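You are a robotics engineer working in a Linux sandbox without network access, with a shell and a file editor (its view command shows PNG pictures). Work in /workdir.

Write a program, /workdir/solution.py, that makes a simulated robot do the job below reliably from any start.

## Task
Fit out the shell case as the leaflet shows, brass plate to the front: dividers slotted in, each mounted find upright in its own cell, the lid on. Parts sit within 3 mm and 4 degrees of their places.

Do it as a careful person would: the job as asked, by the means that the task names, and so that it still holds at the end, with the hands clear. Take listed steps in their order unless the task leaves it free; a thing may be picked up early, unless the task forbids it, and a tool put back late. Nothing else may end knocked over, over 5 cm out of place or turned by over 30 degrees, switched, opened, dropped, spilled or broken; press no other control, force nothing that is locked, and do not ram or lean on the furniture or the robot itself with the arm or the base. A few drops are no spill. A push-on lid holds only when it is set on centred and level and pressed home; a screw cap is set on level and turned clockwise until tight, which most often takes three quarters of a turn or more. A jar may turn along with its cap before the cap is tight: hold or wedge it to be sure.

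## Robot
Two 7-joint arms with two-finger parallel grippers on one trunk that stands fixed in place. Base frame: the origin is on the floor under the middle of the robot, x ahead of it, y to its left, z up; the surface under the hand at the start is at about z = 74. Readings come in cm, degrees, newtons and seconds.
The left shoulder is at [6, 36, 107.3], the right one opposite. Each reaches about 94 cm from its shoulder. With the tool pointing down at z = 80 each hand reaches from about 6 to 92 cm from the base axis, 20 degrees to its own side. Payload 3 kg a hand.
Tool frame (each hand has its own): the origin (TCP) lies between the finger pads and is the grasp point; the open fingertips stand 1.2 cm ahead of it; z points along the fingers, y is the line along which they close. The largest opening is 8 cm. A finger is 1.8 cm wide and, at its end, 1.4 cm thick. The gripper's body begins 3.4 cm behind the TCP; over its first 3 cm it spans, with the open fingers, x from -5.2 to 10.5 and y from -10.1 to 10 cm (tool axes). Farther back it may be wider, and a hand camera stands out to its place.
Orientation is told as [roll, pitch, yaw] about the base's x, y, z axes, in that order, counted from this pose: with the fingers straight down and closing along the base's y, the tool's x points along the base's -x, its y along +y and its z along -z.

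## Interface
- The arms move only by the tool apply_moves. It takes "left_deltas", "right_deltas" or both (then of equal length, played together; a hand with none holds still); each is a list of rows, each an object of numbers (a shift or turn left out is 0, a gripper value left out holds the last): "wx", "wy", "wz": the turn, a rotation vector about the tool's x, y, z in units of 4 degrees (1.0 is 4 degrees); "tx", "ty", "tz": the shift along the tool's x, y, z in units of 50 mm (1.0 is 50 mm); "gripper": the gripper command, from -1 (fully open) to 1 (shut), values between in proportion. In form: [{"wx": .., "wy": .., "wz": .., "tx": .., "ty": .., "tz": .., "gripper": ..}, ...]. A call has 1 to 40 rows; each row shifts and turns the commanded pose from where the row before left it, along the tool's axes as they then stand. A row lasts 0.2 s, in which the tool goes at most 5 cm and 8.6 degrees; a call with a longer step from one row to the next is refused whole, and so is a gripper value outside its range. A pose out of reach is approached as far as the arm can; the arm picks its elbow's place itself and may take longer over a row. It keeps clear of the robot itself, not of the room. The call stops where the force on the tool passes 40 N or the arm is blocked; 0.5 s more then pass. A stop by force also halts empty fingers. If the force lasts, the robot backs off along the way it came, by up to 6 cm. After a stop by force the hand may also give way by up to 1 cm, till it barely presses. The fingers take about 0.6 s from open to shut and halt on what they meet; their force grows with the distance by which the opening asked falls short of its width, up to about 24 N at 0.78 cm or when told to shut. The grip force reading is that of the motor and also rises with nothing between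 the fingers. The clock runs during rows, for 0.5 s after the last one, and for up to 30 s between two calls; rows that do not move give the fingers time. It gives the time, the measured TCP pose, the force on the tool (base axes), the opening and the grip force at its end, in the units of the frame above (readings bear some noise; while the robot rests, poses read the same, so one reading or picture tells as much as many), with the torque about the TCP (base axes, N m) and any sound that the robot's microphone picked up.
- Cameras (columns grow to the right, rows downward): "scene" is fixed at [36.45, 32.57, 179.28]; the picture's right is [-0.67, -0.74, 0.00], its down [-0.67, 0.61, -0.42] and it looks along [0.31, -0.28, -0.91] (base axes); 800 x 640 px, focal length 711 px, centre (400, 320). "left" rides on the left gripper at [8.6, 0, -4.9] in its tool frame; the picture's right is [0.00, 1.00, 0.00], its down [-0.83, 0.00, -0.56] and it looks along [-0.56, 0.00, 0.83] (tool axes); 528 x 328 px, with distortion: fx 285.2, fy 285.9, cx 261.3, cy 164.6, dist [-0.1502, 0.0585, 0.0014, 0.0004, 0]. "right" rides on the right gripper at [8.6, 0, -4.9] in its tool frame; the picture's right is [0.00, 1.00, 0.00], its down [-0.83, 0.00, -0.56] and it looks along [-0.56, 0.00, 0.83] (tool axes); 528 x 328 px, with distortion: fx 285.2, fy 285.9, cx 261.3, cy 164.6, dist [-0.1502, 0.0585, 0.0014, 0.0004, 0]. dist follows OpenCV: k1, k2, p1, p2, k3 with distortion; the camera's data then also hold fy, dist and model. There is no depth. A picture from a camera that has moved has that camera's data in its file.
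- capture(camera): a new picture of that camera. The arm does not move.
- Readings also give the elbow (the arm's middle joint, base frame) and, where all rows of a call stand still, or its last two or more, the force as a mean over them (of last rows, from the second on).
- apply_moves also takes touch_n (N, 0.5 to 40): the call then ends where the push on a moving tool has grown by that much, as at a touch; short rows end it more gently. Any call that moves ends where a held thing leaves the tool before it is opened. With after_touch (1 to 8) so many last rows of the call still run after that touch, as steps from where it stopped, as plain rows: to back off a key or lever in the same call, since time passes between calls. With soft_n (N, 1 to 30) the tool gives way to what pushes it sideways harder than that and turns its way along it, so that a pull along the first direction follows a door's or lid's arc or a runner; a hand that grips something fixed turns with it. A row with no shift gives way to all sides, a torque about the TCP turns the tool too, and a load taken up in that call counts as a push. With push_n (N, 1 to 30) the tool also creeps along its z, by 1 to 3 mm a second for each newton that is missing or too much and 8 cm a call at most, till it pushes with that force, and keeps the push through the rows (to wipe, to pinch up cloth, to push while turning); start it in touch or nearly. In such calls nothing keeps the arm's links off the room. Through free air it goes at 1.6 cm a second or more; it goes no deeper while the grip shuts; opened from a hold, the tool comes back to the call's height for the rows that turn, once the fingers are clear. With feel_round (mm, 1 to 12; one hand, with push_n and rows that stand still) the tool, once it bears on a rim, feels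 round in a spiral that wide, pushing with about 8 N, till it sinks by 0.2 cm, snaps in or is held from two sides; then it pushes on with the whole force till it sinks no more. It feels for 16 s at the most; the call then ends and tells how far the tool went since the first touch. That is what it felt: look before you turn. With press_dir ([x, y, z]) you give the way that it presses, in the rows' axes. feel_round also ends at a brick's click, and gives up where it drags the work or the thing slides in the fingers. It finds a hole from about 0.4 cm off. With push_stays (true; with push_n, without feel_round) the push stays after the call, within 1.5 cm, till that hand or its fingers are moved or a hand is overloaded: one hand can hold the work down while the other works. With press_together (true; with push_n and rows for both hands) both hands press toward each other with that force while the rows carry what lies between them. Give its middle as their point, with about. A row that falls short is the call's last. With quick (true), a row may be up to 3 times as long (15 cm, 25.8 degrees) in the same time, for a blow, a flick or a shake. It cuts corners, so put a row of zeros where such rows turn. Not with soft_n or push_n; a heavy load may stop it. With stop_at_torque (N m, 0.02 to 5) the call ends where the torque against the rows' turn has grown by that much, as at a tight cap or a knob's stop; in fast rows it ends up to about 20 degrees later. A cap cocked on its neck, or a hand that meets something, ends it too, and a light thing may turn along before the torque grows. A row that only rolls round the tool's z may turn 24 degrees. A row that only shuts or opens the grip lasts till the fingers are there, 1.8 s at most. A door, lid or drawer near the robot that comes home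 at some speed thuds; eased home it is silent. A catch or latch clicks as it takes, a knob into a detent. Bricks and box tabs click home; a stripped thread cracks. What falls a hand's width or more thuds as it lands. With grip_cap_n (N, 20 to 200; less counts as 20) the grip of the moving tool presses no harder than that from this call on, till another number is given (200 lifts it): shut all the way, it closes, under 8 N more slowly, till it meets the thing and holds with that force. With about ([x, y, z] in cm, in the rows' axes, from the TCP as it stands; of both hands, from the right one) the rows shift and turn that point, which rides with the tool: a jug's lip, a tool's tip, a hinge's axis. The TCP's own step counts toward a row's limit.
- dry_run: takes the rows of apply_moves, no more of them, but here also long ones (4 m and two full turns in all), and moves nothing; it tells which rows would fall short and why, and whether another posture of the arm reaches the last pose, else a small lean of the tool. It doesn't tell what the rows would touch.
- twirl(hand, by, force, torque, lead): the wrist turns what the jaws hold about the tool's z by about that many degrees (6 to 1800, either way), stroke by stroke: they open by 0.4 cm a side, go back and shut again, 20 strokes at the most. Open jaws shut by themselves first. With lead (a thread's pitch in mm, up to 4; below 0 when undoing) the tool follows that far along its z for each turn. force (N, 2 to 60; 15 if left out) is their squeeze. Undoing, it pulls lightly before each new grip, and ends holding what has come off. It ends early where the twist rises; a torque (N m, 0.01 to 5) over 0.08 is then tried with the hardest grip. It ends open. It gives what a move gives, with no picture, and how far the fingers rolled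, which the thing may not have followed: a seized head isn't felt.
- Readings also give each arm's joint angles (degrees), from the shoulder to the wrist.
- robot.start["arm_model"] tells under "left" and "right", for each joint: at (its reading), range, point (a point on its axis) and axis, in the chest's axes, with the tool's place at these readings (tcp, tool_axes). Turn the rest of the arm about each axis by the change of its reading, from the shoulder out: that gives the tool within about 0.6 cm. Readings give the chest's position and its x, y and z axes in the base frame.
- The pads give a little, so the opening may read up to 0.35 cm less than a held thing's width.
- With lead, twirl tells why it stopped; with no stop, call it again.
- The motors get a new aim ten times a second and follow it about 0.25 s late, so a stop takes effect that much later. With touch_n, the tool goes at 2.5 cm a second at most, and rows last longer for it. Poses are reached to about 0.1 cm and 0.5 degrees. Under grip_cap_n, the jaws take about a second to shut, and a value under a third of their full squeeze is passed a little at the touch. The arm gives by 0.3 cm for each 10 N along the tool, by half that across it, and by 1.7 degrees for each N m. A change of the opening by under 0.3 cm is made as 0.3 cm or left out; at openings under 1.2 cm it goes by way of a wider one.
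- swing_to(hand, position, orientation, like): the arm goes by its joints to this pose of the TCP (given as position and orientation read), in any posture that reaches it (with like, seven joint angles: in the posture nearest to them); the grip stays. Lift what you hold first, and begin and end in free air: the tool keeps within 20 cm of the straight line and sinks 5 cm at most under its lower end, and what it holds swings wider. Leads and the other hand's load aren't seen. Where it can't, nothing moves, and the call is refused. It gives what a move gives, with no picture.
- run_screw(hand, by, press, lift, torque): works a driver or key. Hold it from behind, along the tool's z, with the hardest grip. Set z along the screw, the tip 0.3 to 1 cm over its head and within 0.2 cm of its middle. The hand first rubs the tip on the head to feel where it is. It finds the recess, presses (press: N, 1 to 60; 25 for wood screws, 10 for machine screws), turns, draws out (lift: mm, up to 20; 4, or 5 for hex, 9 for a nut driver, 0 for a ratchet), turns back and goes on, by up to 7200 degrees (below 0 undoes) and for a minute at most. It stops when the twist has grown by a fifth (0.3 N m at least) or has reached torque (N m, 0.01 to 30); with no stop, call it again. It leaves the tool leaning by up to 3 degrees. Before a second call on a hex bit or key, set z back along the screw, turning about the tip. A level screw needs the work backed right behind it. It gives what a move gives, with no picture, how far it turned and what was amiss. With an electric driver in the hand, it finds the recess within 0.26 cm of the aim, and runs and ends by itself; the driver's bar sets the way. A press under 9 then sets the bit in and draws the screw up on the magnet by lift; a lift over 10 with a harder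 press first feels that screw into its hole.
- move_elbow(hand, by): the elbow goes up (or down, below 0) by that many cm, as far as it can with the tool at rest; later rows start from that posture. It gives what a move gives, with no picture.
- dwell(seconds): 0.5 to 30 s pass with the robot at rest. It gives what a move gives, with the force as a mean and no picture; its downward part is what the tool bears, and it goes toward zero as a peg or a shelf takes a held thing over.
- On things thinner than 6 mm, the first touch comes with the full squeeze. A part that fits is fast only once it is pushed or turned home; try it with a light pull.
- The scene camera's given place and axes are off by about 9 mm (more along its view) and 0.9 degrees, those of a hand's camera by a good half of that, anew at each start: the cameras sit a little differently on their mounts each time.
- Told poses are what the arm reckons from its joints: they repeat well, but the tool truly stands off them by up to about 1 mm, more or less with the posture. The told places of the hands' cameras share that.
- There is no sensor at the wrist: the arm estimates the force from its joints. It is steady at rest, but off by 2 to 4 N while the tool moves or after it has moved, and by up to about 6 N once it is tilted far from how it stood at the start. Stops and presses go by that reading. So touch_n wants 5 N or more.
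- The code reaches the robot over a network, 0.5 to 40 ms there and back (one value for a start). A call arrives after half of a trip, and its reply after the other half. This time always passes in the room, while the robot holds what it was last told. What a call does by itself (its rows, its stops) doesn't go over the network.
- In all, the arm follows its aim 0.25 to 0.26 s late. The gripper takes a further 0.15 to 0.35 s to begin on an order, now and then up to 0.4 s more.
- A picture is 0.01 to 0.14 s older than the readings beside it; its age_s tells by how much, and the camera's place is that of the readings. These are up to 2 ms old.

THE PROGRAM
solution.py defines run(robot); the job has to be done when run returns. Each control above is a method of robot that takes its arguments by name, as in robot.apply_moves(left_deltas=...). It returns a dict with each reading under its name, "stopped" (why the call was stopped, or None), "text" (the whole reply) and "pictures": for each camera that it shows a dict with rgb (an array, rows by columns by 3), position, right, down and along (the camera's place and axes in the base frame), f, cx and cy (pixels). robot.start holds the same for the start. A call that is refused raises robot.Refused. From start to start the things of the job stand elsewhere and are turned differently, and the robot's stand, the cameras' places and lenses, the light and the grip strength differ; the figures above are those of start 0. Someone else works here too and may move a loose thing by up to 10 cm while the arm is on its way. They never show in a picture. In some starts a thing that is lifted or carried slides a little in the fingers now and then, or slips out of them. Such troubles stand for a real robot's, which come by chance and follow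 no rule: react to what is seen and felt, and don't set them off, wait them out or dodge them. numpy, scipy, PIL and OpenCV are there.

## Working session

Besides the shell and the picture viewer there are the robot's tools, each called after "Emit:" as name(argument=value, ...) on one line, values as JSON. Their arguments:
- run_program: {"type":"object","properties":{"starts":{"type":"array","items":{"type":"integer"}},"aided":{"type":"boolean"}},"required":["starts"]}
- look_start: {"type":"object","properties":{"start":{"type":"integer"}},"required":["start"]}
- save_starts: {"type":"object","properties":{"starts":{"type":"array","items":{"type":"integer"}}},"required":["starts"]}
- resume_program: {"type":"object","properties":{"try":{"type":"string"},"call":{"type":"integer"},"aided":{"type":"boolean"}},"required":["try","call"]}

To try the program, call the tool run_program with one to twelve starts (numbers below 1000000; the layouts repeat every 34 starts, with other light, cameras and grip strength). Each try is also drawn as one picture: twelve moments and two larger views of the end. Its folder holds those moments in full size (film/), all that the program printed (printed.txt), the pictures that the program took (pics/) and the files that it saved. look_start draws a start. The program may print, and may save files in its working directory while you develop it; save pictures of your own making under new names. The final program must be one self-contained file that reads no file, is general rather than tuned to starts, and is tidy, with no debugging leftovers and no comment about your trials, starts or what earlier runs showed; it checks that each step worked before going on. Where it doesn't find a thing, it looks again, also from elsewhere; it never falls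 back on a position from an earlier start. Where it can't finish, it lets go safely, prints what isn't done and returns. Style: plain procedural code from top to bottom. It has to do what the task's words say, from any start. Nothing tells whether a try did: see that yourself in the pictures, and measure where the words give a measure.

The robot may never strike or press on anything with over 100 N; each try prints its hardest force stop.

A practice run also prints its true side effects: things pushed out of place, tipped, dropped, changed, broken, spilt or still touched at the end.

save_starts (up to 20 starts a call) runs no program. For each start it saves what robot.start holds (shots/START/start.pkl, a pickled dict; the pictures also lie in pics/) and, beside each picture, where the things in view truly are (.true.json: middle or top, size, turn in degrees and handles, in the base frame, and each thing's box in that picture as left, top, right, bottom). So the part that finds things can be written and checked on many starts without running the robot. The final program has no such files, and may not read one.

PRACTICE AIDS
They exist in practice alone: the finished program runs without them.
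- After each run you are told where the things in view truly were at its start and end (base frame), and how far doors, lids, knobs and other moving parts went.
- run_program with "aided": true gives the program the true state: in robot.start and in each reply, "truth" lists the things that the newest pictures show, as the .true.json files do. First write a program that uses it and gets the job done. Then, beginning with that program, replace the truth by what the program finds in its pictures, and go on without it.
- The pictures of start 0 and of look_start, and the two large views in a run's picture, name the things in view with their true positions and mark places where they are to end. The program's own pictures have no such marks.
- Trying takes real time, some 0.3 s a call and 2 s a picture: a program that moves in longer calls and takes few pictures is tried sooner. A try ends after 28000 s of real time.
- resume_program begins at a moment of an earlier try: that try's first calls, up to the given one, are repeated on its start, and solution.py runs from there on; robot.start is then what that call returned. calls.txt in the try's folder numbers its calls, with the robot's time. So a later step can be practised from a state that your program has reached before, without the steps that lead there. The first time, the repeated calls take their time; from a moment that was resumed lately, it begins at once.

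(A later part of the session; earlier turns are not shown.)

```bash
cd /workdir; cat src/h_dividers.py
```

```text
# ---------------------------------------------------------------- the dividers

def half_turned(pose, turn):
    return pose @ flat_pose((0, 0, 0), turn)


def divider_hold(kind, ahead, height):
    """The tool on a divider's faces, its camera toward the -y end, which lies that far ahead."""
    return tool_pose((0, ahead - DIVIDER_LENGTH[kind] / 2, height), 90)


def turn_into_slot(hand, slot, hold):
    """The half turn with which a hand best brings a divider to its slot; None if it gets there with neither."""
    turn = max((0, 180), key=lambda turn: spare_reach(hand, half_turned(slot_pose(slot), turn) @ hold))
    return turn if spare_reach(hand, half_turned(slot_pose(slot), turn) @ hold) > 0.6 else None


def sees_end(hand, ahead):
    """Whether the end of a divider that a hand holds shows in its camera's picture."""
    return ahead < CAMERA_PLACE[0] - 0.85 + world["mount"][hand][4:] @ (-CAMERA_AXIS[2], CAMERA_AXIS[0])


def ways_into_slot(slot, pose, gap=DIVIDER_GAP, choices=2):
    """Hands, grips and turns that take an upright divider from a pose to a slot, the best first."""
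    kind = slot[0]
    ways = []
    for hand, flip, ahead, height, turn in product(SIDE, (0, 180), ENDS_AHEAD[kind][:choices], DIVIDER_GRIPS, (0, 180)):
        hold = divider_hold(kind, ahead, height)
        pick, place = half_turned(pose, flip) @ hold, half_turned(slot_pose(slot), turn) @ hold
        spare = min(spare_reach(hand, pick), spare_reach(hand, place))
        if spare > 0.6:
            swing = abs(tool_angles(hand, pick)[1] - tool_angles(hand, place)[1])
            merit = (min(room_round(pick, gap, kind), 0.3) - height / 10 + ahead / 50 + 0.1 * sees_end(hand, ahead)
                     - swing / 5000 + min(spare, 2) / 50)
            ways.append((merit, hand, half_turned(pose, flip), hold, turn))
    return sorted(ways, key=lambda way: -way[0])


def draw_board_near(kind):
    """Pulls a board nearer till a hand reaches its far divider from straight above."""
    hand = world["stock"][kind]
    slot = next(slot for slot in reversed(SLOTS) if slot[0] == kind)
    for _ in range(3):
        for distance in np.arange(0, MOST_PULL, 0.5):
            if ways_into_slot(slot, holder_rows(kind)[-1] @ pose_of((0.2 - distance, 0, 0)), choices=1):
                break
        if distance == 0:
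            return
        slide_board(hand, -distance - 0.6)


def locate_divider(kind):
    hand = world["stock"][kind]
    holders = carried(world["boards"][hand], (HOLDERS_AHEAD[0], 0, 2))

    def nearest(view):
        note_finds(view)
        world["lid"] = lid_in(view, world["lid"])
        return next((pose for pose in spot_dividers(view, kind, hand)
                     if all(np.linalg.norm(pose[:3, 3] - point) > 2 for point in world["loose"][kind])), None)

    return seek(f"a {kind} divider", hand, holders + (-2, 0, 0), nearest, 30)


def take_divider(hand, kind, pose, hold):
    """Grips a divider and lifts it from its holders; tells whether it is in the hand."""
    set_gap(hand, DIVIDER_GAP)
    travel(hand, pose @ pose_of((0, -2, 4.5)) @ hold)
    view = look(hand)
    seen = fit_outline([view], pose, divider_outline(kind), (0, 0, 0.5, 0.3, 0.3, 0), (12, 6))[0]
    seen, share, _ = fit_outline([view], seen, end_outline(kind, ANY_CHANGE), (0, 0, 0.5, 0.3, 0.3, 0), (4, 2))
    print("   hover", view["n"], ps(inverse(pose) @ seen), round(share, 2), _)
    if share < 0.5 or apart(seen, pose)[0] > 0.7:
        return False
    if move(hand, seen @ pose_of(UP * 2.5) @ hold, seen @ hold, step=0.5, touch_n=TOUCH):
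        settle(hand, seen @ hold)
        gap = grasp(hand); st(hand, "gripped")
        if 0.2 < gap < 0.6:
            rise(hand, seen[2, 3] + hold[2, 3] + 1.5, step=0.3)
            rise(hand, DIVIDER_CARRY)
            return True
        set_gap(hand, DIVIDER_GAP)
    rise(hand, CLEAR)
    return False


def hover_over_case(hand, goal, height, screens):
    """Carries a part to the pose that goal() gives, and looks whether the case still stands there."""
    for _ in range(3):
        travel(hand, at_height(goal(), height), height, step=3)
        view = look(hand)
        view["screens"] = screens(view["tool"])
        if check_case(view):
            return
        see_case(hand)
    raise Trouble("the case cannot be made out")


def divider_on_wall(view, kind, rough):
    """The pose of a divider that stands on a wall of the case, under the hand."""
    outline, spread = end_outline(kind, MORE_TEAL), (0, 0, 0.5, 0.15, 0.5, 0)
    fits = [fit_outline([view], rough @ pose_of((0, slid, 0)), outline, spread, (width, 10, 3, 2))
            for slid, width in ((0, 30), (0, 10), (0.6, 14), (-0.6, 14), (1.2, 14))]
    fits = [fit for fit in fits if fit[1] > 0.5 and abs((inverse(rough) @ fit[0])[0, 3]) < 0.3]
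    fit = max(fits, key=lambda fit: fit[1] + 0.2 * (fit[2][4] < 0.1) - apart(fit[0], rough)[0] / 5, default=[rough])
    print("   held", view["n"], ps(inverse(rough) @ fit[0]), fit[1:])
    return fit[0]


def gauge_divider(hand, slot, turn, hold, height):
    """Stands the held divider on a wall, which levels it, and gives the tool's pose on it."""
    kind, place, yaw = slot

    def on_wall():
        middle = np.sign(place) * np.add(CASE_HALF, CASE_INSIDE) / 2
        tops = [world["case"] @ flat_pose((*side * middle, CASE_HEIGHT), yaw + turn) for side in (-1, 1)]
        return max(tops, key=lambda top: spare_reach(hand, top @ hold)) @ hold

    hover_over_case(hand, on_wall, height, lambda tool: [divider_box(kind, tool @ inverse(hold))])
    move(hand, shifted(on_wall(), 0.3 * UP), step=0.3, touch_n=TOUCH)
    move(hand, shifted(on_wall(), -1.2 * UP), step=0.1, touch_n=JAM)
    rough = tool_now(hand) @ inverse(tool_pose((0, *hold[1:3, 3]), 90)); print("   on wall", ps(inverse(on_wall() @ inverse(hold)) @ rough))
    pose = divider_on_wall(look(hand), kind, flat_pose((*rough[:2, 3], TABLE + CASE_HEIGHT), yaw_of(rough)))
    hold = inverse(pose) @ tool_now(hand)
    rise(hand, tool_now(hand)[2, 3] + 0.8, step=0.4)
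    return hold


def lower_divider(hand, slot, turn, hold):
    """Lets one end into its slot and pushes it home, then the other; tells whether the divider slid down."""
    def stage(height, back, slant=0.0, aside=0.0, swing=0.0):
        """The tool with the divider's -y end raised, drawn back and set aside, and its other end lifted and swung."""
        end = pose_of((0, -DIVIDER_LENGTH[slot[0]] / 2, 0))
        moved = pose_of((aside, back, height), turned((slant, 0, swing)))
        return half_turned(slot_pose(slot), turn) @ end @ moved @ inverse(end) @ hold

    def rub(start, *stages):
        """Rubs what rests on an edge to and fro, so that it drops into its slot."""
        slack = world["aim"][hand] @ inverse(stage(*start))
        move(hand, *[slack @ stage(*each) for each in stages], step=0.1, turn=0.4, touch_n=JAM)

    above, inside = (CASE_DEPTH + 0.5, 0.15, 3), CASE_DEPTH - 0.55
    hover_over_case(hand, lambda: stage(*above), stage(*above)[2, 3], lambda tool: [divider_box(slot[0], tool @ inverse(hold))])
    settle(hand, stage(*above), 0.035)
    for start, *stages in (
            [(inside + 0.2, 0.15, 3, aside) for aside in (0, 0.25, -0.25, 0)],
            [(inside, 0.15, 3), (inside, -0.25, 3)],
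            [(inside, -0.2), (inside - 0.1, -0.2, 0, 0, 1.5), (inside - 0.3, -0.2, 0, 0, -1.5), (inside - 0.4, -0.2)]):
        creep(hand, stage(*start))
        rub(start, *stages); print("   step", ps(hold @ inverse(stage(0, 0)) @ tool_now(hand) @ inverse(hold)), reading(hand, "wrist_force"))
    for _ in range(2):
        creep(hand, stage(-0.2, -0.17)); print("   step D", ps(hold @ inverse(stage(0, 0)) @ tool_now(hand) @ inverse(hold)), reading(hand, "wrist_force"))
        if (tool_now(hand) - stage(0, 0))[2, 3] < 0.25:
            return True
    return False


def seat_divider(slot, hand, turn, hold):
    """Puts the held divider into its slots and lets it go; one that missed them hangs askew and is carried higher."""
    height = DIVIDER_CARRY
    for aside, along in ((0, 0), (0, 0), (0.15, 0), (-0.15, 0), (0, -0.15), (0, 0.15), (0.3, -0.1), (-0.3, -0.1)):
        hold = gauge_divider(hand, slot, turn, hold, height)
        if lower_divider(hand, slot, turn, shifted(hold, (aside, along, 0))):
            set_gap(hand, DIVIDER_GAP)
            rise(hand, CLEAR, step=0.5)
            return
        look(hand); pt(slot[0])
        height = DIVIDER_CARRY + 4
        rise(hand, height, step=0.3)
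    raise Trouble(f"a {slot[0]} divider does not go into its slots")


def locate_loose_divider(slot, point):
    """The pose of a divider that has left the fingers near a point, be it in its slot or not."""
    near = [np.array([*point[:2], TABLE + 2]) + offset for offset in ((0, 0, 0), (-5, 8, 0), (5, -8, 0))]
    for target in near + table_places(point):
        hand = nearer_hand(target)
        views = [look_from_afar(hand, target, 30, bearing(hand, target) / 3 + yaw, lean) for yaw, lean in ((-40, -4), (0, 28), (40, -4))]
        note_finds(views[1])
        world["lid"] = lid_in(views[1], world["lid"])
        world["case"] = case_in(views[1], world["case"])
        pose = spot_loose_divider(views, slot, target)
        print("FALLEN", views[0]["n"], None if pose is None else ps(pose @ pose_of(UP * 1.3))); pt(slot[0])
        if pose is not None:
            return pose
    raise Trouble(f"a {slot[0]} divider is nowhere to be seen")


def grip_fallen(hand, tool, gap, width):
    """Comes down along the tool's axis, grips something that wide and lifts it; tells whether it did."""
    set_gap(hand, gap)
    above = tool @ pose_of(-3.5 * UP)
    travel(hand, above, CLEAR + 2)
    settle(hand, above)
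    creep(hand, tool, step=0.35)
    st(hand, "at fallen %.2f" % apart(tool_now(hand), tool)[0])
    if (apart(tool_now(hand), tool)[0] < 0.5 and abs(set_gap(hand, max(width - 0.7, 0), grip_cap_n=20) - width) < 0.4
            and abs(grasp(hand, grip_cap_n=200) - width) < 0.3):
        st(hand, "gripped")
        rise(hand, tool[2, 3] + 3, step=0.4)
        rise(hand, CLEAR + 2)
        return True
    st(hand, "missed")
    set_gap(hand, gap, grip_cap_n=200)
    move(hand, above, step=0.5)
    return False


def ways_to_hand_over(slot, pose):
    """For a lying divider: a hand that takes it by its edges, and how the other hand then gets it by its faces."""
    kind = slot[0]
    ways = []
    for giver, flip, from_end, camera in product(SIDE, (0, 180), (0.7, 1.3, 2.2, 3.5, 4.5, 5.7), (1, -1)):
        lying = half_turned(pose, flip)
        down, along = np.array([-np.sign(lying[2, 0]), 0, 0]), np.array([0, camera, 0])
        grip = pose_of((0, DIVIDER_LENGTH[kind] / 2 - from_end, DIVIDER_HEIGHT / 2) + down * (DIVIDER_THICK / 2 + 0.15 - FINGERTIP),
                       np.array([along, np.cross(down, along), down]).T)
        ahead, or_else = ENDS_AHEAD[kind]
        apart_enough = DIVIDER_LENGTH[kind] - from_end - ahead > 9
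        hold = divider_hold(kind, ahead if apart_enough and sees_end(OTHER[giver], ahead) else or_else, DIVIDER_GRIPS[0])
        meeting = min((pose_of(HANDOVER, turned((45 * SIDE[giver], 0, 0)) @ turned(UP * yaw)) for yaw in (90, -90)),
                      key=lambda each: (each @ grip)[2, 2])
        turn = turn_into_slot(OTHER[giver], slot, hold)
        if turn is not None and spare_reach(giver, lying @ grip) > 0.4:
            room = room_round(shifted(lying @ grip, 0.45 * UP), LYING_GAP)
            if room > 0.03:
                ways.append((min(room, 0.25) + 0.03 * camera - abs(from_end - 2) / 50, giver, lying, grip, meeting, hold, turn))
    return sorted(ways, key=lambda way: -way[0])


def hand_over(giver, grip, meeting, hold):
    """The other hand takes the divider over in the air; tells whether it has it."""
    taker = OTHER[giver]
    gives, takes = meeting @ grip, meeting @ hold
    rise(giver, HANDOVER[2] - 4, step=3)
    move(giver, gives, step=3, turn=5, rest=3)
    settle(giver, gives)
    set_gap(taker, 7.5)
    move(taker, takes @ pose_of(-9 * UP), takes @ pose_of(-3 * UP), step=3, rest=3)
    settle(taker, takes @ pose_of(-3 * UP))
    st(giver, "giver %.2f %.2f" % apart(tool_now(giver), gives)); look(taker)
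    taken = creep(taker, takes, step=0.5) and 0.2 < grasp(taker) < 0.6
    st(taker, "taker %.2f %.2f" % apart(tool_now(taker), takes))
    leaver, world["holding"] = (giver, taker) if taken else (taker, giver)
    set_gap(leaver, 4.5)
    back = world["aim"][leaver] @ pose_of(-8 * UP)
    move(leaver, back, step=1.5)
    move(leaver, shifted(back, (0, SIDE[leaver] * 20, 0)))
    park(leaver)
    return taken


def squared_up(pose):
    """The upright or lying pose by which a loose divider is gripped, and by how much it leans off that."""
    roll = np.degrees(np.arctan2(pose[2, 0], pose[2, 2]))
    lean = roll if abs(roll) < 40 else roll - 90 * np.sign(roll)
    rest = lean if abs(lean) < 13 else lean - 12 * np.sign(lean)
    middle = pose_of(UP * DIVIDER_HEIGHT / 2)
    return nudged(pose @ middle, (0, rest, 0, 0, 0, 0)) @ inverse(middle), abs(rest)


def ways_for_loose(slot, pose):
    """The ways to take a loose divider for which the fingers have room."""
    level, lean = squared_up(pose)
    if tilt_of(level) > 45:
        return ways_to_hand_over(slot, level)
    gap = DIVIDER_GAP + np.radians(lean) * DIVIDER_HEIGHT
    return [(*way, gap) for way in ways_into_slot(slot, level, gap) if room_round(way[2] @ way[3], gap) > 0]


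def take_loose_divider(kind, way):
    """Picks up a divider however it rests; gives the hand, its turn and its hold, or None if that failed."""
    if tilt_of(way[2]) <= 45:
        _, hand, pose, hold, turn, gap = way
        return (hand, turn, hold) if grip_fallen(hand, pose @ hold, gap, DIVIDER_THICK) else None
    _, giver, pose, grip, meeting, hold, turn = way
    if not grip_fallen(giver, pose @ grip, LYING_GAP, DIVIDER_HEIGHT):
        return None
    if not any(hand_over(giver, grip, meeting, hold) for _ in range(2)):
        raise Trouble(f"a {kind} divider cannot be handed over")
    return OTHER[giver], turn, hold


def shift_divider(kind, pose, attempt):
    """Slides a divider that the fingers cannot take: nearer if it is out of reach, or else along its length."""
    middle = pose @ pose_of(UP * DIVIDER_HEIGHT / 2)
    level = flat_pose(middle[:3, 3] - 0.1 * UP, wrapped(heading(middle[:3, 1]) - 90, 180))
    hand, end = nearer_hand(level[:3, 3]), DIVIDER_LENGTH[kind] / 2
    before = world["boards"][hand]

    def room(side):
        return min(room_round(level @ tool_pose((0, y, FINGERTIP + 0.4)), 0) for y in (-side * (end + 2.3), side * (end + 2.5)))

    if spare_reach(hand, level @ tool_pose((0, 0, FINGERTIP))) < 0.5:
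        shove(hand, level @ pose_of((DIVIDER_HEIGHT / 2, 0, 0)), (-3, 0, 0))
    else:
        side = max((-SIDE[hand], SIDE[hand])[::(-1) ** (attempt // 3)], key=lambda side: min(room(side), 0.1))
        shove(hand, level @ pose_of((0, -side * end, 0)), (0, 4.5 * side, 0), 0.1)
    survey(hand)
    world["drawn"][hand] += (before - world["boards"][hand])[0, 3]


def take_stock_divider(slot, attempt):
    """Takes a divider from its holders; gives the hand, its turn and its hold, or None if that failed."""
    ways = ways_into_slot(slot, locate_divider(slot[0]))
    if not ways:
        draw_board_near(slot[0])
        return None
    merit, hand, pose, hold, turn = ways[attempt // 2 % len(ways)]
    print("divider", slot, hand, "merit %.2f" % merit, ps(pose), hold[2, 3], turn)
    return (hand, turn, hold) if take_divider(hand, slot[0], pose, hold) else None


def sits_in_slot(slot, pose):
    ends = [(0, side * DIVIDER_LENGTH[slot[0]] / 2, DIVIDER_HEIGHT / 2) for side in (-1, 1)]
    seen = carried(inverse(slot_pose(slot)) @ pose, ends)
    return np.all(np.abs(seen[seen[:, 1].argsort()] - ends) < (0.6, 3.0, 0.6)) and tilt_of(pose) < 30


def slot_divider(slot):
    """Fits a divider into a slot; one that was dropped goes first, if the fingers can get at it."""
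    kind, loose, misses = slot[0], world["loose"][slot[0]], 0
    for attempt in range(14):
        pose, ways = None, []
        if loose:
            pose = locate_loose_divider(slot, loose.pop())
            if sits_in_slot(slot, pose):
                world["slotted"].append(slot); print("RESULT divider", ps(inverse(slot_pose(slot)) @ pose))
                return
            loose.append(pose[:3, 3])
            ways = [] if misses > 1 and squared_up(pose)[1] > 3 else ways_for_loose(slot, pose); print("   ways", [float(round(way[0], 2)) for way in ways[:6]], "tilt %.0f" % tilt_of(pose))
        if not ways and world["taken"][kind] == len(HOLDERS_AHEAD):
            shift_divider(kind, pose, attempt)
            misses = 0
            continue
        try:
            held = take_loose_divider(kind, ways[attempt // 3 % len(ways)]) if ways else take_stock_divider(slot, attempt)
            if held is None:
                misses += 1
                continue
            seat_divider(slot, *held)
            left_at = slot_pose(slot)
        except Slipped as slip:
            left_at = slip.args[0] @ pose_of((-2, 0, 0))
        if ways:
            loose.pop()
        else:
            world["taken"][kind] += 1
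        loose.append(left_at[:3, 3])
    raise Trouble(f"a {kind} divider does not go into its slots")
```

```bash
cd /workdir; cat src/i_finds.py
```

```text
# ---------------------------------------------------------------- the finds

def cell_pose(name):
    row, column = divmod(FINDS.index(name), 3)
    return nudged(world["case"], (0, 0, 0, (1 - row) * CELL_PITCH[0], (1 - column) * CELL_PITCH[1], CASE_FLOOR))


def nearest_board(point):
    return min(world["boards"].values(), key=lambda board: beyond_edge(board, BOARD_HALF, point))


def off_board(pose):
    return beyond_edge(nearest_board(pose[:3, 3]), BOARD_HALF, pose[:3, 3])


def resting(pose):
    """How a find lies at this place: on a board, on the table, or leaning on a board's edge."""
    point, board = pose[:3, 3], nearest_board(pose[:3, 3])
    over = off_board(pose)
    if beyond_edge(world["case"], CASE_INSIDE, point) < 0:
        return flat_pose((*point[:2], TABLE + CASE_FLOOR), yaw_of(pose))
    if over < 0 or over > MOUNT_RADIUS:
        return flat_pose((*point[:2], TABLE + BOARD_THICK * (over < 0)), yaw_of(pose))
    downhill = unit(np.array([beyond_edge(board, BOARD_HALF, point + 0.01 * axis) - over for axis in np.eye(3)]))
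    slope = np.arctan(BOARD_THICK / (over + 0.95 * MOUNT_RADIUS))
    return pose_of((*point[:2], TABLE + MOUNT_RADIUS * np.sin(slope)),
                   turned(np.degrees(slope) * np.cross(UP, downhill)) @ turned(UP * yaw_of(pose)))


def measure_find(view, name, pose):
    """A find's pose from a view from above, if it is there."""
    for _ in range(2):
        pose = fit_outline([view], resting(pose), round_outline(name), (0, 0, 0, 1, 1, 0), (12, 8, 6))[0]
        pose, share = fit_find(view, name, pose, find_outline(name))
    print("   measure", name, view["n"], ps(pose), round(share, 2), "off %.1f" % off_board(pose))
    return resting(pose) if share > 0.55 else None


def locate_find(name):
    """Looks at a loose find from above, seeking it first if need be; notes its neighbours too."""
    for _ in range(4):
        if name not in world["finds"]:
            world["finds"][name] = seek(f"the {name}", "right", beside_case("right"),
                                        lambda view: note_finds(view).get(name))
        rough = world["finds"].pop(name)
        view = look_from_above(nearer_hand(rough[:3, 3]), rough[:3, 3])
        if name in note_finds(view) and apart(world["finds"][name], rough)[0] < 1.5:
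            pose = measure_find(view, name, world["finds"].pop(name))
            if pose is not None:
                world["finds"][name] = pose
                return pose
    raise Trouble(f"the {name} cannot be made out")


def find_hold(yaw, height=FIND_GRIPS[0]):
    return tool_pose(UP * height, yaw)


def ways_into_cell(name, pose):
    """Hands and grips that take a find from a pose straight to its cell, each with its merit."""
    turns = range(0, 360, 72) if name in FIVEFOLD else (0,)
    ways = []
    for hand, turn, yaw in product(SIDE, turns, CELL_YAWS):
        twist = SCALLOP_TWIST * ("scallop" in name and wrapped(yaw, 180) > 0)
        start = nudged(pose, (0, 0, turn - twist, 0, 0, 0))
        pick, place = start @ find_hold(yaw), cell_pose(name) @ find_hold(yaw)
        if min(spare_reach(hand, pick), spare_reach(hand, place)) > 0.7:
            swing = abs(tool_angles(hand, pick)[1] - tool_angles(hand, place)[1])
            ways.append((min(room_round(pick, FIND_GAP, name), 0.8) - swing / 1000 - 0.2 * (twist > 0), hand, start, find_hold(yaw)))
    return sorted(ways, key=lambda way: -way[0])


def ease_into_cell(name, pose):
    """The merit of the best way from a pose to the find's cell; below 0 if there is none."""
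    ways = ways_into_cell(name, pose) if tilt_of(pose) < 1 and abs(off_board(pose)) > 0.5 else []
    return ways[0][0] if ways else -1.0


def way_to_free_spot(name, pose):
    """A hand, a grip and a clear spot on a board from which a find can go on to its cell."""
    holds = [find_hold(yaw, height) for yaw in range(0, 360, 10) for height in FIND_GRIPS]
    grips = [(min(room_round(pose @ hold, FIND_GAP, name), 0.8) - hold[2, 3] / 2, hand, hold)
             for hand, hold in product(SIDE, holds) if spare_reach(hand, pose @ hold) > 0.7]
    if not grips:
        raise Trouble(f"the {name} is out of reach")
    _, hand, hold = max(grips, key=lambda grip: grip[0] + 0.02 * (grip[1] == nearer_hand(pose[:3, 3])))
    placers = [each for each in SIDE if any(spare_reach(each, cell_pose(name) @ find_hold(yaw)) > 0.7 for yaw in CELL_YAWS)]
    others = np.array([other[:3, 3] for each, other in world["finds"].items() if each != name] + [(0, 0, 0)])
    board = nearest_board(pose[:3, 3])
    spots = []
    for point in plane_points(nudged(board, (0, 0, 0, -5, 0, BOARD_THICK)), (9.5, 10.5), 0.5).reshape(-1, 3):
        free = min(np.linalg.norm((others - point)[:, :2], axis=1).min(), beyond_edge(world["case"], CASE_HALF, point) + 1.3)
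        onward = any(spare_reach(each, pose_of(point) @ find_hold(bearing(each, point))) > 1.5 for each in placers)
        spots.append((min(free, 6.6) + 2 * (onward and free > 4.8) - 0.01 * np.linalg.norm(point - pose[:3, 3]), point))
    for _, point in sorted(spots, key=lambda spot: -spot[0])[:200]:
        goals = [flat_pose(point, yaw_of(pose) + turn) for turn in sorted(range(-180, 180, 15), key=abs)]
        goals = [goal for goal in goals if spare_reach(hand, goal @ hold) > 0.7 and room_round(goal @ hold, FIND_GAP, name) > 0.35]
        if goals:
            return hand, hold, max(goals, key=lambda goal: min(ease_into_cell(name, goal), 0.5))
    raise Trouble(f"there is no room to set the {name} down")


def take_find(hand, pose, hold):
    """Grips a find and lifts it; gives the tool's pose on it, or None if it was not where it had been."""
    set_gap(hand, FIND_GAP)
    hover = pose @ pose_of(UP * 3.0) @ hold
    travel(hand, hover)
    view = look(hand)
    seen, share, _ = fit_outline([view], pose, mount_outline, (0, 0, 0, 0.3, 0.3, 0), (14, 8, 4, 3))
    print("   hover", view["n"], ps(inverse(pose) @ seen), round(share, 2))
    if share < 0.35 or apart(seen, pose)[0] > 0.5:
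        return None
    if not move(hand, seen @ pose_of(UP * 2.5) @ hold, seen @ hold, step=0.5, touch_n=TOUCH):
        st(hand, "touched")
        rise(hand, CLEAR)
        return None
    settle(hand, seen @ hold)
    width = grasp(hand, FIND_SQUEEZE)
    st(hand, "gripped")
    if not FIND_SQUEEZE + 0.2 < width < 2 * MOUNT_RADIUS + 0.5:
        set_gap(hand, FIND_GAP)
        rise(hand, CLEAR)
        return None
    grip = inverse(tool_now(hand)) @ seen
    grip[1, 3] = 0
    rise(hand, FIND_CARRY)
    return inverse(grip)


def set_find_down(hand, hold, spots):
    """Sets the held find on the first of the spots where nothing lies under it."""
    for spot in spots:
        rise(hand, FIND_CARRY)
        travel(hand, at_height(spot @ hold, FIND_CARRY), FIND_CARRY, step=3)
        move(hand, shifted(spot @ hold, -0.2 * UP), step=0.3, touch_n=TOUCH)
        st(hand, "set down")
        if (tool_now(hand) - spot @ hold)[2, 3] < 0.7:
            break
    set_gap(hand, FIND_GAP)
    rise(hand, CLEAR)
    return spot


def lower_into_cell(hand, name, hold):
    """Lets the held find down as far as the fingers fit into its cell, and lets it go."""
    hover_over_case(hand, lambda: cell_pose(name) @ hold, FIND_CARRY, lambda tool: []); pt(name)
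    tips = TIPS_IN_MIDDLE if name == FINDS[4] else TIPS_AT_WALL
    goal = at_height(cell_pose(name) @ hold, TABLE + CASE_FLOOR + tips + FINGERTIP)
    above = at_height(goal, TABLE + CASE_HEIGHT + FINGERTIP + 0.2)
    move(hand, above, step=0.5, touch_n=TOUCH)
    settle(hand, above)
    ok = creep(hand, goal, step=0.4)
    settle(hand, goal, 0.04, 2)
    print("   in cell", ok, ps(hold @ inverse(goal) @ tool_now(hand) @ inverse(hold)), reading(hand, "wrist_force"), reading(hand, "finger_gap"))
    set_gap(hand, max(reading(hand, "finger_gap") + 0.2, 3.86))
    rise(hand, FIND_CARRY, step=0.4)


def find_in_cell(view, name):
    """A find's pose in its cell, if the view shows it there; its mount is lost in the shade."""
    cell = cell_pose(name)
    points = plane_points(shifted(cell, UP * RIM_HEIGHT), (3.8, 4.2), 0.06)
    colours = top_view(view, points)[0]
    view = dict(view, image=view["image"] * max(CELL_LIGHT / np.median(colours.max(-1)), 1))
    likeness = (np.log(colours.max(-1) + 4) if name in PALE else
                -10 * np.linalg.norm(tints(colours) - FIND_LOOKS[name][:3], axis=-1))

    def rim(x, y):
        beyond = beyond_rim(name, x + 1j * y)
        return [evenly(np.abs(beyond + 0.2) < 0.17) - evenly(np.abs(beyond - 0.12) < 0.09)]

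    scores, _ = pattern_scores(likeness, 0.06, 2.3, rim, range(0, 360, 6))
    scores[beyond_edge(cell, (1.2, 1.6), points) > 0] = -np.inf
    pose = flat_pose((*points.reshape(-1, 3)[scores.argmax(), :2], cell[2, 3]), yaw_of(cell))
    pose, share = fit_find(view, name, pose, shell_outline(name))
    print("   CELL", name, view.get("n"), ps(inverse(cell) @ pose), "score %.2f share %.2f" % (scores.max(), share))
    return flat_pose((*pose[:2, 3], cell[2, 3]), yaw_of(pose)) if share > 0.5 else None


def see_in_cell(hand, name):
    """The pose of a find in its cell, or None if neither camera shows it there."""
    for camera in (hand, OTHER[hand]):
        view = look_from_above(camera, cell_pose(name)[:3, 3])
        if not check_case(view):
            see_case(camera)
            view = look_from_above(camera, cell_pose(name)[:3, 3])
        pose = find_in_cell(view, name); pt(name)
        if pose is not None:
            return pose
    return None


def slide_fingers(hand, goal):
    """Brings pressing fingers to the goal's place and yaw, at the height that they press at."""
    for gain in (1.0, 0.7, 0.7, 0.7):
        now = tool_now(hand)
        shift, turn = (goal - now)[:3, 3] * (1, 1, 0), wrapped(tool_angles(hand, goal)[1] - tool_angles(hand, now)[1])
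        if np.linalg.norm(shift) < 0.03 and abs(turn) < 0.3:
            return
        aim = shifted(world["aim"][hand], gain * shift) @ flat_pose((0, 0, 0), -gain * turn)
        if not move(hand, aim, step=0.06, rest=2, touch_n=JAM):
            return


def room_in_cell(name, spot):
    """How far the shut fingers at a spot may move before they come too near a side of the find's cell."""
    tips, at_rim = (carried(spot, list(product((-FINGER_HALF, FINGER_HALF), (-half, half), (0,))))
                    for half in (FINGER_THICK, FINGER_THICK + 0.2 * ("whelk" in name)))
    return -max(*beyond_edge(cell_pose(name), CELL_HALF, tips), *beyond_edge(world["case"], CASE_INSIDE, at_rim)) - 0.12


def spots_beside_whelk(pose):
    """The tall whelk would tip under the fingers, so they bear on its mount; gives merits and spots."""
    spots = []
    for side, angle, along in product((-1, 1), range(-12, 49, 6), np.linspace(-1.2, 1.2, 7)):
        beside = flat_pose((0, 0, 0), side * angle)
        out = (shell_corners("beige whelk") @ beside[:3, 0] * side).max() + FINGER_HALF + 0.17
        spots.append((along / 10 - abs(angle) / 100, pose @ beside @ pose_of((side * out, along, 0))))
    return spots


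def spots_behind(name, pose, shift):
    """Spots behind the top of a find from which the fingers drive it along a shift, with their merits."""
    spots = []
    for angle, less in product(range(-60, 61, 6), np.arange(0, 0.9, 0.1)):
        way = turned(UP * angle) @ unit(shift) @ pose[:3, :3]
        back = FINGER_HALF + 0.7 - 0.3 * way[0] * (name.split()[-1] in HINGE) - less
        spots.append((np.cos(np.radians(angle)) - 2 * less, pose @ flat_pose(-back * way, heading(way))))
    return spots


def press_on_find(name, spot):
    """Presses the shut fingertips on a find at a spot; gives the hand and whether they bear on it."""
    pose_over = [spot @ tool_pose(UP * (CASE_DEPTH + FINGERTIP + 0.3), yaw) for yaw in (0, 180)]
    hand, over = max(product(SIDE, pose_over), key=lambda way: spare_reach(*way))
    travel(hand, shifted(over, UP))
    set_gap(hand, 0)
    move(hand, over, step=0.3, touch_n=TOUCH)
    settle(hand, over)
    floor = spot[2, 3] + FINGERTIP
    if creep(hand, at_height(over, floor + SHELL_TOP), 0.5):
        move(hand, at_height(world["aim"][hand], floor + MOUNT_HEIGHT - 0.5), step=0.1, touch_n=TOUCH)
    print("   press", hand, ps(inverse(cell_pose(name)) @ spot), "tips %.2f" % (tool_now(hand)[2, 3] - floor))
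    bears = tool_now(hand)[2, 3] - floor < (MOUNT_HEIGHT + 0.3 if "whelk" in name else SHELL_TOP - 0.1)
    if bears:
        move(hand, shifted(world["aim"][hand], -0.3 * UP), step=0.15)
    return hand, bears


def push_find(name, pose, shift):
    """Slides a find in its cell; gives the hand that did it."""
    def merit(entry):
        value, spot = entry
        return value + 20 * min(room_in_cell(name, spot), 0) + 2 * min(room_in_cell(name, shifted(spot, shift)), 0)

    _, spot = max(spots_beside_whelk(pose) if "whelk" in name else spots_behind(name, pose, shift), key=merit)
    shift = shift + unit(shift) * min(room_in_cell(name, shifted(spot, shift)), 0)
    hand, bears = press_on_find(name, spot)
    if bears:
        slide_fingers(hand, shifted(tool_now(hand), shift))
    return hand


def twist_find(name, pose, turn):
    """Turns a find while sliding it in circles, which frees it from the felt's hold; gives the hand."""
    def room(spot):
        return min(room_in_cell(name, pose @ flat_pose((0, 0, 0), part * turn) @ inverse(pose) @ spot) for part in (0, 0.5, 1))

    spots = spots_beside_whelk(pose) if "whelk" in name else [(0, pose)]
    _, spot = max(spots, key=lambda entry: entry[0] + 3 * min(room(entry[1]), 0.4))
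    radius, count = np.clip(room(spot), 0.1, 0.4), 12 * int(np.ceil(abs(turn) / 4))
    hand, bears = press_on_find(name, spot)
    aim, pressed = (inverse(pose) @ each for each in (world["aim"][hand], tool_now(hand)))
    way = [pose @ flat_pose(turned(UP * 30 * k)[:, 0] * radius * min(k / 3, (count - k) / 3, 1), turn * k / count) @ aim
           for k in range(1, count + 1)]
    if bears and move(hand, *way, rest=2, touch_n=JAM):
        slide_fingers(hand, pose @ flat_pose((0, 0, 0), turn) @ pressed)
    return hand


def find_error(name, pose):
    """The shift and the turn that would take a find to its place."""
    turn = yaw_of(inverse(pose) @ cell_pose(name))
    return (cell_pose(name) - pose)[:3, 3], wrapped(turn, 72 if name in FIVEFOLD else 360)


def true_up_find(hand, name):
    """Pushes and twists a find in its cell till it sits right; False if it is not in its cell.

    What the find lags behind the fingers is added the next time.
    """
    shift_lag, turn_lag = -0.08, 0.0
    pose = see_in_cell(hand, name)
    for attempt in range(24):
        if pose is None:
            return False
        shift, turn = find_error(name, pose)
        most_off, most_turn = np.add(FIND_OFF, np.multiply(FIND_OFF_LATER, min(attempt / 6, 1)))
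        if np.linalg.norm(shift) < most_off and abs(turn) < most_turn:
            return True
        twisting = abs(turn) >= most_turn and np.linalg.norm(shift) < 0.4
        if twisting:
            hand = twist_find(name, pose, np.clip(turn + np.sign(turn) * turn_lag, -30, 30))
        else:
            hand = push_find(name, pose, shift + unit(shift) * shift_lag)
        print("   preload", (world["aim"][hand] - tool_now(hand))[:3, 3], reading(hand, "wrist_force"))
        move(hand, shifted(world["aim"][hand], 0.8 * UP), step=0.15)
        pose = see_in_cell(hand, name)
        if pose is not None: print("RES", name, "twist" if twisting else "push", "lag %.2f %.1f wanted" % (shift_lag, turn_lag), shift[:2], "%.1f left" % turn, find_error(name, pose)[0][:2], "%.1f" % find_error(name, pose)[1])
        if pose is not None and twisting:
            turn_lag = np.clip(turn_lag + find_error(name, pose)[1] * np.sign(turn), 0, 6)
        elif pose is not None:
            shift_lag = np.clip(shift_lag + find_error(name, pose)[0] @ unit(shift), -0.12, 0.35)
    print(f"The {name} may sit a little off its place.")
    return pose is not None


def relay_find(name, pose):
    hand, hold, goal = way_to_free_spot(name, pose)
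    print("relay", name, hand, ps(goal))
    try:
        hold = take_find(hand, pose, hold)
        if hold is not None:
            world["finds"][name] = set_find_down(hand, hold, [goal, pose])
    except Slipped:
        world["finds"][name] = resting(pose_of(tool_now(hand)[:3, 3]))


def tidy_finds():
    """Sets the finds that hang over a board's edge, or lie off it, flat on the board."""
    for name in FINDS:
        for _ in range(3):
            if name in world["finds"] and off_board(world["finds"][name]) < -1.2:
                break
            pose = locate_find(name)
            if off_board(pose) < -0.7:
                break
            relay_find(name, pose)


def carry_find(name, pose):
    """Takes a find to its cell and notes where it was left; gives the hand that did it."""
    merit, hand, start, hold = ways_into_cell(name, pose)[0]
    print("place", name, hand, "merit %.2f" % merit, "yaw %.0f" % yaw_of(hold @ pose_of((0, 0, 0), TOOL_DOWN)))
    try:
        hold = take_find(hand, start, hold)
        if hold is None:
            return hand
        lower_into_cell(hand, name, hold)
    except Slipped:
        set_gap(hand, 3.9)
        rise(hand, CLEAR)
    world["finds"][name] = resting(pose_of(tool_now(hand)[:3, 3]))
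    return hand


def place_find(name, may_wait=False):
    """Puts a find into its cell; one that has to be set down and gripped anew may wait for more room."""
    for _ in range(8):
        pose = locate_find(name)
        hand = nearer_hand(pose[:3, 3])
        if apart(pose, cell_pose(name))[0] > 2.5:
            if ease_into_cell(name, pose) >= (0.3 if may_wait else 0.1):
                hand = carry_find(name, pose)
            elif may_wait:
                return
            else:
                relay_find(name, pose)
        if apart(world["finds"][name], cell_pose(name))[0] < 6 and true_up_find(hand, name):
            del world["finds"][name]
            world["placed"].append(name)
            return
    raise Trouble(f"the {name} is not in its cell")


def place_finds():
    for may_wait, name in product((True, True, False), FINDS):
        if name not in world["placed"]:
            place_find(name, may_wait)
```

```bash
cd /workdir; cat src/j_lid.py src/k_main.py; cat t47.py; cat dv.py; cat sm.py
```

```text
# ---------------------------------------------------------------- the lid

def lid_seat(turn=0):
    return world["case"] @ flat_pose((0, 0, CASE_HEIGHT - LID_LIP), turn)


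def ways_onto_case(pose):
    """Hands, grips and turns that take the lid to the case, the best first; the camera looks down from a corner."""
    ways = []
    for hand, yaw, turn in product(SIDE, (48, -48, 132, -132), (0, 180)):
        hold = tool_pose(UP * KNOB_GRIP, yaw, KNOB_LEAN)
        pick, place = pose @ hold, lid_seat(turn) @ hold
        spare = min(spare_reach(hand, pick), spare_reach(hand, place))
        if spare > 0.7:
            yaws = [tool_angles(hand, each)[1] for each in (pick, place)]
            ways.append((abs(yaws[0] - yaws[1]) + abs(yaws[1]) / 5 - 30 * min(spare, 4), hand, hold, turn))
    return sorted(ways, key=lambda way: way[0])


def take_lid(hand, pose, hold):
    """Grips the lid's knob and lifts it; tells whether it is in the hand."""
    set_gap(hand, 4)
    travel(hand, pose @ pose_of(UP * 4.5) @ hold)
    view = look(hand)
    seen, share, _ = fit_outline([view], pose, lid_outline, (0.1, 0.1, 0.5, 0.3, 0.3, 0.05), (12, 6, 3, 2))
    print("   hover", view["n"], ps(inverse(pose) @ seen), round(share, 2), _); pt("glazed")
    if share < 0.5 or apart(seen, pose)[0] > 0.7:
        return False
    if move(hand, seen @ pose_of(UP * 2.5) @ hold, seen @ hold, step=0.5, touch_n=TOUCH):
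        settle(hand, seen @ hold)
        gap = grasp(hand); st(hand, "gripped")
        if 1.4 < gap < 2.1:
            rise(hand, LID_CARRY, step=0.5)
            return True
        set_gap(hand, 4)
    rise(hand, CLEAR)
    return False


def lid_in_hand(view, hold):
    """The pose of the held lid, which may have slid down in the fingers."""
    expected = view["tool"] @ inverse(hold)
    fits = [fit_outline([view], shifted(expected, -slid * UP), lid_outline, (1, 1, 2, 0.3, 0.3, 0.3), widths)
            for slid, widths in product((0, -0.5, 0.5, 1), ((6, 3, 2), (24, 12, 6, 3, 2)))]
    held, share, _ = max(fits, key=lambda fit: fit[1] - apart(fit[0], expected)[0] / 5)
    print("   held", view["n"], ps(hold @ inverse(view["tool"]) @ held), round(share, 2), _); pt("glazed")
    return held if share > 0.5 else expected


def line_up_lid(hand, turn, hold):
    """Holds the lid just over the case and measures both through its glass.

    Gives the tool's pose on the lid, or None if the case is not where it was.
    """
    travel(hand, at_height(lid_seat(turn) @ hold, LID_CARRY), LID_CARRY, step=2)
    hold = inverse(lid_in_hand(look(hand), hold)) @ tool_now(hand)
    move(hand, shifted(lid_seat(turn), UP * (LID_LIP + 0.7)) @ hold, step=0.4, touch_n=TOUCH)
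    view = look(hand)
    held = lid_in_hand(view, hold)
    view["screens"] = frame_boxes(held, LID_FRAME, LID_TOP)
    return inverse(held) @ view["tool"] if check_case(view, grid_outline) else None


def lower_lid(hand, turn, hold):
    """Presses the held lid down into the case, circling where it catches on the rim; tells whether it went home."""
    seat = lid_seat(turn) @ hold
    above = shifted(seat, UP * (LID_LIP + 0.2))
    move(hand, above, step=0.3, touch_n=TOUCH)
    settle(hand, above, 0.035)
    for radius, most in ((0, 0.22), (0.1, 0.3), (0.2, 0.36)):
        if radius:
            pressing = at_height(seat, tool_now(hand)[2, 3] - 0.15)
            move(hand, *[shifted(pressing, radius * turned(UP * 30 * k)[:, 0]) for k in range(13)], pressing, touch_n=JAM)
        ok = creep(hand, shifted(seat, -0.3 * UP), 0.2)
        st(hand, "lid down %s %s" % (radius, ps(inverse(lid_seat(turn)) @ tool_now(hand) @ inverse(hold))))
        if (tool_now(hand) - seat)[2, 3] < most:
            return True
    return False


def seat_lid(hand, turn, hold):
    """Puts the held lid on; if the case has moved, the lid goes back and the case is sought anew."""
    for _ in range(3):
        hold = line_up_lid(hand, turn, hold)
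        if hold is None:
            put_back(hand)
            see_case(hand)
            return
        if lower_lid(hand, turn, hold):
            break
    set_gap(hand, 4)
    rise(hand, CLEAR + 2)
    world["lid"] = lid_seat()


def put_lid_on():
    for attempt in range(8):
        world["lid"] = seek("the lid", nearer_hand(world["lid"][:3, 3]), world["lid"][:3, 3], lid_in, 28)
        off = inverse(lid_seat()) @ world["lid"]; print("lid at", ps(off))
        if np.all(np.abs(off[:3, 3]) < (0.5, 0.5, 0.2)) and tilt_of(off) < 0.7 and abs(wrapped(yaw_of(off), 180)) < 2:
            world["shut"] = True
            return
        ways = ways_onto_case(world["lid"])
        if not ways:
            raise Trouble("the lid is out of reach")
        _, hand, hold, turn = ways[attempt // 2 % len(ways)]
        try:
            if take_lid(hand, world["lid"], hold):
                seat_lid(hand, turn, hold)
        except Slipped:
            world["lid"] = at_height(tool_now(hand) @ inverse(hold), TABLE)
    raise Trouble("the lid is not on")


# ---------------------------------------------------------------- the job

def look_round():
    """Finds the case, the boards, the lid and the finds, and calibrates both hand cameras."""
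    for hand in SIDE:
        park(hand)
    frames = spot_frames(look("scene"))
    world["case"] = frames.get("case", flat_pose((*WORK_MIDDLE, TABLE)))
    world["lid"] = frames.get("lid")
    match_arms({hand: calibrate(hand) for hand in SIDE})
    for hand in SIDE:
        survey(hand)
    if len(world["stock"]) < len(DIVIDER_LENGTH):
        raise Trouble("the dividers are not where their boards are")
    if world["lid"] is None:
        world["lid"] = seek("the lid", "left", beside_case("left"), lid_in)


def draw_work_near():
    distance = min(world["case"][0, 3] - CASE_WORKS_AT, MOST_PULL)
    if distance > 1:
        slide_case(-distance)
    for kind in DIVIDER_LENGTH:
        draw_board_near(kind)


def put_case_back():
    if world["drawn"]["case"] > MAY_STAY + 0.3:
        slide_case(world["drawn"]["case"] - MAY_STAY + 0.2)


def put_work_back():
    put_case_back()
    for hand in [*SIDE] * 3:
        if world["drawn"][hand] > MAY_STAY / 2:
            slide_board(hand, world["drawn"][hand])


def check_finds():
    for name in FINDS:
        if not true_up_find(nearer_hand(cell_pose(name)[:3, 3]), name):
            world["placed"].remove(name)
            place_find(name)


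def do_job():
    look_round(); mark("looked")
    tidy_finds(); mark("tidied")
    draw_work_near(); mark("drawn")
    for slot in SLOTS:
        slot_divider(slot)
    mark("slotted")
    place_finds(); mark("placed")
    put_case_back()
    check_finds(); mark("checked")
    put_lid_on(); mark("shut")


def let_go():
    """Sets down whatever a hand still holds, and clears both hands away."""
    if world["holding"] is not None:
        with suppress(Slipped):
            put_back(world["holding"])
    for hand in SIDE:
        rise(hand, CLEAR + 4)
    for hand in SIDE:
        park(hand)


def undone():
    return ([f"a {slot[0]} divider" for slot in SLOTS if slot not in world["slotted"]]
            + [f"the {name}" for name in FINDS if name not in world["placed"]] + ["the lid"] * (not world["shut"]))


def run(robot):
    cameras = ("scene", *SIDE)
    world.update(robot=robot, reply=robot.start, holding=None, boards={}, stock={}, finds={},
                 taken={kind: 0 for kind in DIVIDER_LENGTH}, loose={kind: [] for kind in DIVIDER_LENGTH},
                 slotted=[], placed=[], shut=False, drawn={"case": 0.0, "left": 0.0, "right": 0.0},
                 mount={camera: np.zeros(6) for camera in cameras}, skew={camera: np.eye(4) for camera in cameras},
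                 offset={hand: np.eye(4) for hand in SIDE}, gains={camera: np.ones(3, np.float32) for camera in cameras})
    world["aim"] = {hand: tool_now(hand) for hand in SIDE}
    for stage in (do_job, put_work_back):
        try:
            stage()
        except (Trouble, robot.Refused) as trouble:
            print(f"Stopped: {trouble}. Not fitted: {', '.join(undone()) or 'nothing'}.")
        let_go()
from dv import *
import io,contextlib,os
from scipy.optimize import least_squares
def sets():
    for r in sorted(glob.glob('runs/05[4568]_*')):
        cams=[]
        for n in range(1,26):
            if not os.path.exists('%s/v%03d.pkl'%(r,n)): break
            d=pickle.load(open('%s/v%03d.pkl'%(r,n),'rb')); cams.append((d['camera'],None if d['tool'] is None else yaw_of(d['tool']@pose_of((0,0,0),TOOL_DOWN))))
        L=[l for l in open(r+'/printed.txt') if l.startswith('calibrate')]
        if len(L)!=2: continue
        for hand in SIDE:
            e=next(i+1 for i,(c,y) in enumerate(cams) if c==hand and abs(abs(y)-126)<2)
            l=[x for x in L if hand in x][-1]
            nums=[float(x) for x in l.replace('[',' ').replace(']',' ').replace('|',' ').split() if x[-1].isdigit()]
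            yield r,hand,list(range(e-4,e+1)),nums[0],np.array(nums[1:7]),flat_pose(nums[7:10],nums[10])
def pnp(views,case,hand,w):
    m0=world['mount'][hand].copy(); seen=[]
    for v in views:
        c,s,_=fit_outline([v],case,empty_case_outline,(2,2,2,2,2,2),(6,3,2,1.5))
        seen.append(inverse(c)@v['pose'])
    def res(p):
        c=nudged(case,(0,0,p[6],p[7],p[8],0)); out=[]
        for v,C in zip(views,seen):
            e=inverse(nudged(v['told'],p[:6]))@c@C
            out+=[*(turn_vector(e)*w),*e[:3,3]]
        return out
    s=least_squares(res,np.r_[m0,0,0,0]); p=s.x
    return p[:6],nudged(case,(0,0,p[6],p[7],p[8],0))
if __name__=='__main__':
  out={}
  for r,hand,ns,share,mount,case in sets():
    views=[getv(r,n) for n in ns]; T=[t for t in world['truth'] if t['name']=='shell case'][0]
    world['mount'][hand]=mount.copy()
    spread=(0.6,0.6,0.6,0.5,0.5,0.5)
    c0,s0,_=fit_outline(views,case,empty_case_outline,ON_TABLE,(3,2,1.5),spread); m0=world['mount'][hand].copy()
    for tag in ('joint',0.15,0.4):
        world['mount'][hand]=m0.copy()
        m,c=(m0,c0) if tag=='joint' else pnp(views,c0,hand,tag)
        world['mount'][hand]=m.copy(); world['offset'][hand]=np.eye(4)
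        with contextlib.redirect_stdout(io.StringIO()): sight_fingers(views)
        d=world['offset'][hand][:3,3]
        out.setdefault(tag,[]).append((*d,*(c[:2,3]-T['centre'][:2]),wrapped(yaw_of(c)-T['yaw']-90)))
    if np.abs(out['joint'][-1][:3]).max()>0.1: print(r,hand,*[np.array(o[-1]) for o in out.values()])
  np.set_printoptions(precision=3)
  for t,o in out.items(): o=np.array(o); print(t,len(o),o.mean(0),o.std(0),np.abs(o).max(0))
import pickle,glob,sys,cv2,numpy as np
def ps(T):
    t, y = tilt_and_yaw(T)
    return "[%.2f %.2f %.2f | y %.2f t %.2f %.2f]" % (*T[:3, 3], y, t[0], t[1])
def lib():
    g={"ps":ps}
    for f in sorted(glob.glob('/workdir/src/[a-z]_*.py')): exec(compile(open(f).read(),f,'exec'),g)
    return g
globals().update({k:v for k,v in lib().items() if not k.startswith('__')})
np.set_printoptions(precision=2, suppress=True, linewidth=160)
def rundir(r): return glob.glob('/workdir/runs/%03d_*'%r)[0] if isinstance(r,int) else r
def getv(r,n):
    d=pickle.load(open('%s/v%03d.pkl'%(rundir(r),n),'rb'))
    world.clear(); world.update(offset={c:np.eye(4) for c in ("left","right")},skew={c:np.eye(4) for c in ("left","right","scene")}); world.update(d["world"])
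    v=view_of(d['picture'],d['camera'],d['tool'],d['gap']); v['time']=d['time']; return v
def bgr(v): return np.clip(v['image'],0,255).astype(np.uint8)[:,:,::-1].copy()
def ps(T):
    t, y = tilt_and_yaw(T)
    return "[%.2f %.2f %.2f | y %.2f t %.2f %.2f]" % (*T[:3, 3], y, t[0], t[1])
def overlay(v,items,scale=2):
    im=cv2.resize(bgr(v),None,fx=scale,fy=scale,interpolation=cv2.INTER_CUBIC)
    for pose,outline in items:
        s=find_edges(v,pose,outline,2)
        if not len(s['found']): continue
        u=project(v,carried(pose,s['points'])); m=np.abs(((u-s['pixels'])*s['normals']).sum(1))
        for p,ok in zip(u,s['found']&(m<1.2)):
            cv2.circle(im,tuple(np.round(((p+.5)*scale-.5)*8).astype(int).tolist()),10,(0,255,0) if ok else (0,0,255),-1,cv2.LINE_AA,3)
    return im
def tile(ims,cols,out='/workdir/v/a.png',labels=None):
    h=max(i.shape[0] for i in ims); w=max(i.shape[1] for i in ims)
    ims=[cv2.copyMakeBorder(i,0,h-i.shape[0],0,w-i.shape[1],0) for i in ims]
    for i,l in zip(ims,labels or []): cv2.putText(i,str(l),(4,16),0,0.55,(0,255,255),2)
    while len(ims)%cols: ims.append(np.zeros_like(ims[0]))
    cv2.imwrite(out,np.vstack([np.hstack(ims[i:i+cols]) for i in range(0,len(ims),cols)]))
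if __name__=='__main__':
    r=sys.argv[1]; r=int(r) if r.isdigit() else r; sc=float(sys.argv[2]); ns=[int(a) for a in sys.argv[4:]]
    tile([cv2.resize(bgr(getv(r,n)),None,fx=sc,fy=sc,interpolation=cv2.INTER_CUBIC if sc>1 else cv2.INTER_AREA) for n in ns],int(sys.argv[3]),labels=ns)
import sys,glob,re
for d in sorted(glob.glob('runs/%03d_*'%int(sys.argv[1]))):
    L=[l.rstrip() for l in open(d+'/printed.txt') if l.strip()]
    print('==',d)
    out=[]
    for l in L:
        if l.startswith('divider'): out.append('\n div')
        elif 'biased' in l: out.append(l.strip()[7:])
        elif 'step D' in l: out.append('D'+l.split()[4])
        elif l.startswith('RESULT'): out.append('OK')
        elif 'on wall' in l: out.append('w')
        elif l.startswith('place') or l.startswith('relay'): out.append('\n '+' '.join(l.split()[:3]))
        elif 'DROP' in l: out.append('DROP')
        elif l.startswith('RES '): out.append('t' if 'twist' in l else 'p')
        elif l.startswith('   CELL') and 'brief' not in sys.argv and (not out or out[-1] in('DROP',) or out[-1].startswith('\n')): out.append(re.search(r'\[(\S+ \S+) \S+ \| y (\S+)',l).expand(r'(\1 \2)'))
        elif 'lid down' in l: out.append('L'+l.split()[2])
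        elif l.startswith(('EVENT','Stopped','The ','Trace')) or 'EVENT' in l: out.append('\n  '+l[:150]+'\n')
        elif l.startswith('MARK') and l.split()[1] in('placed','checked'): out.append('\n '+l.split()[1])
    print(' '.join(out))
```

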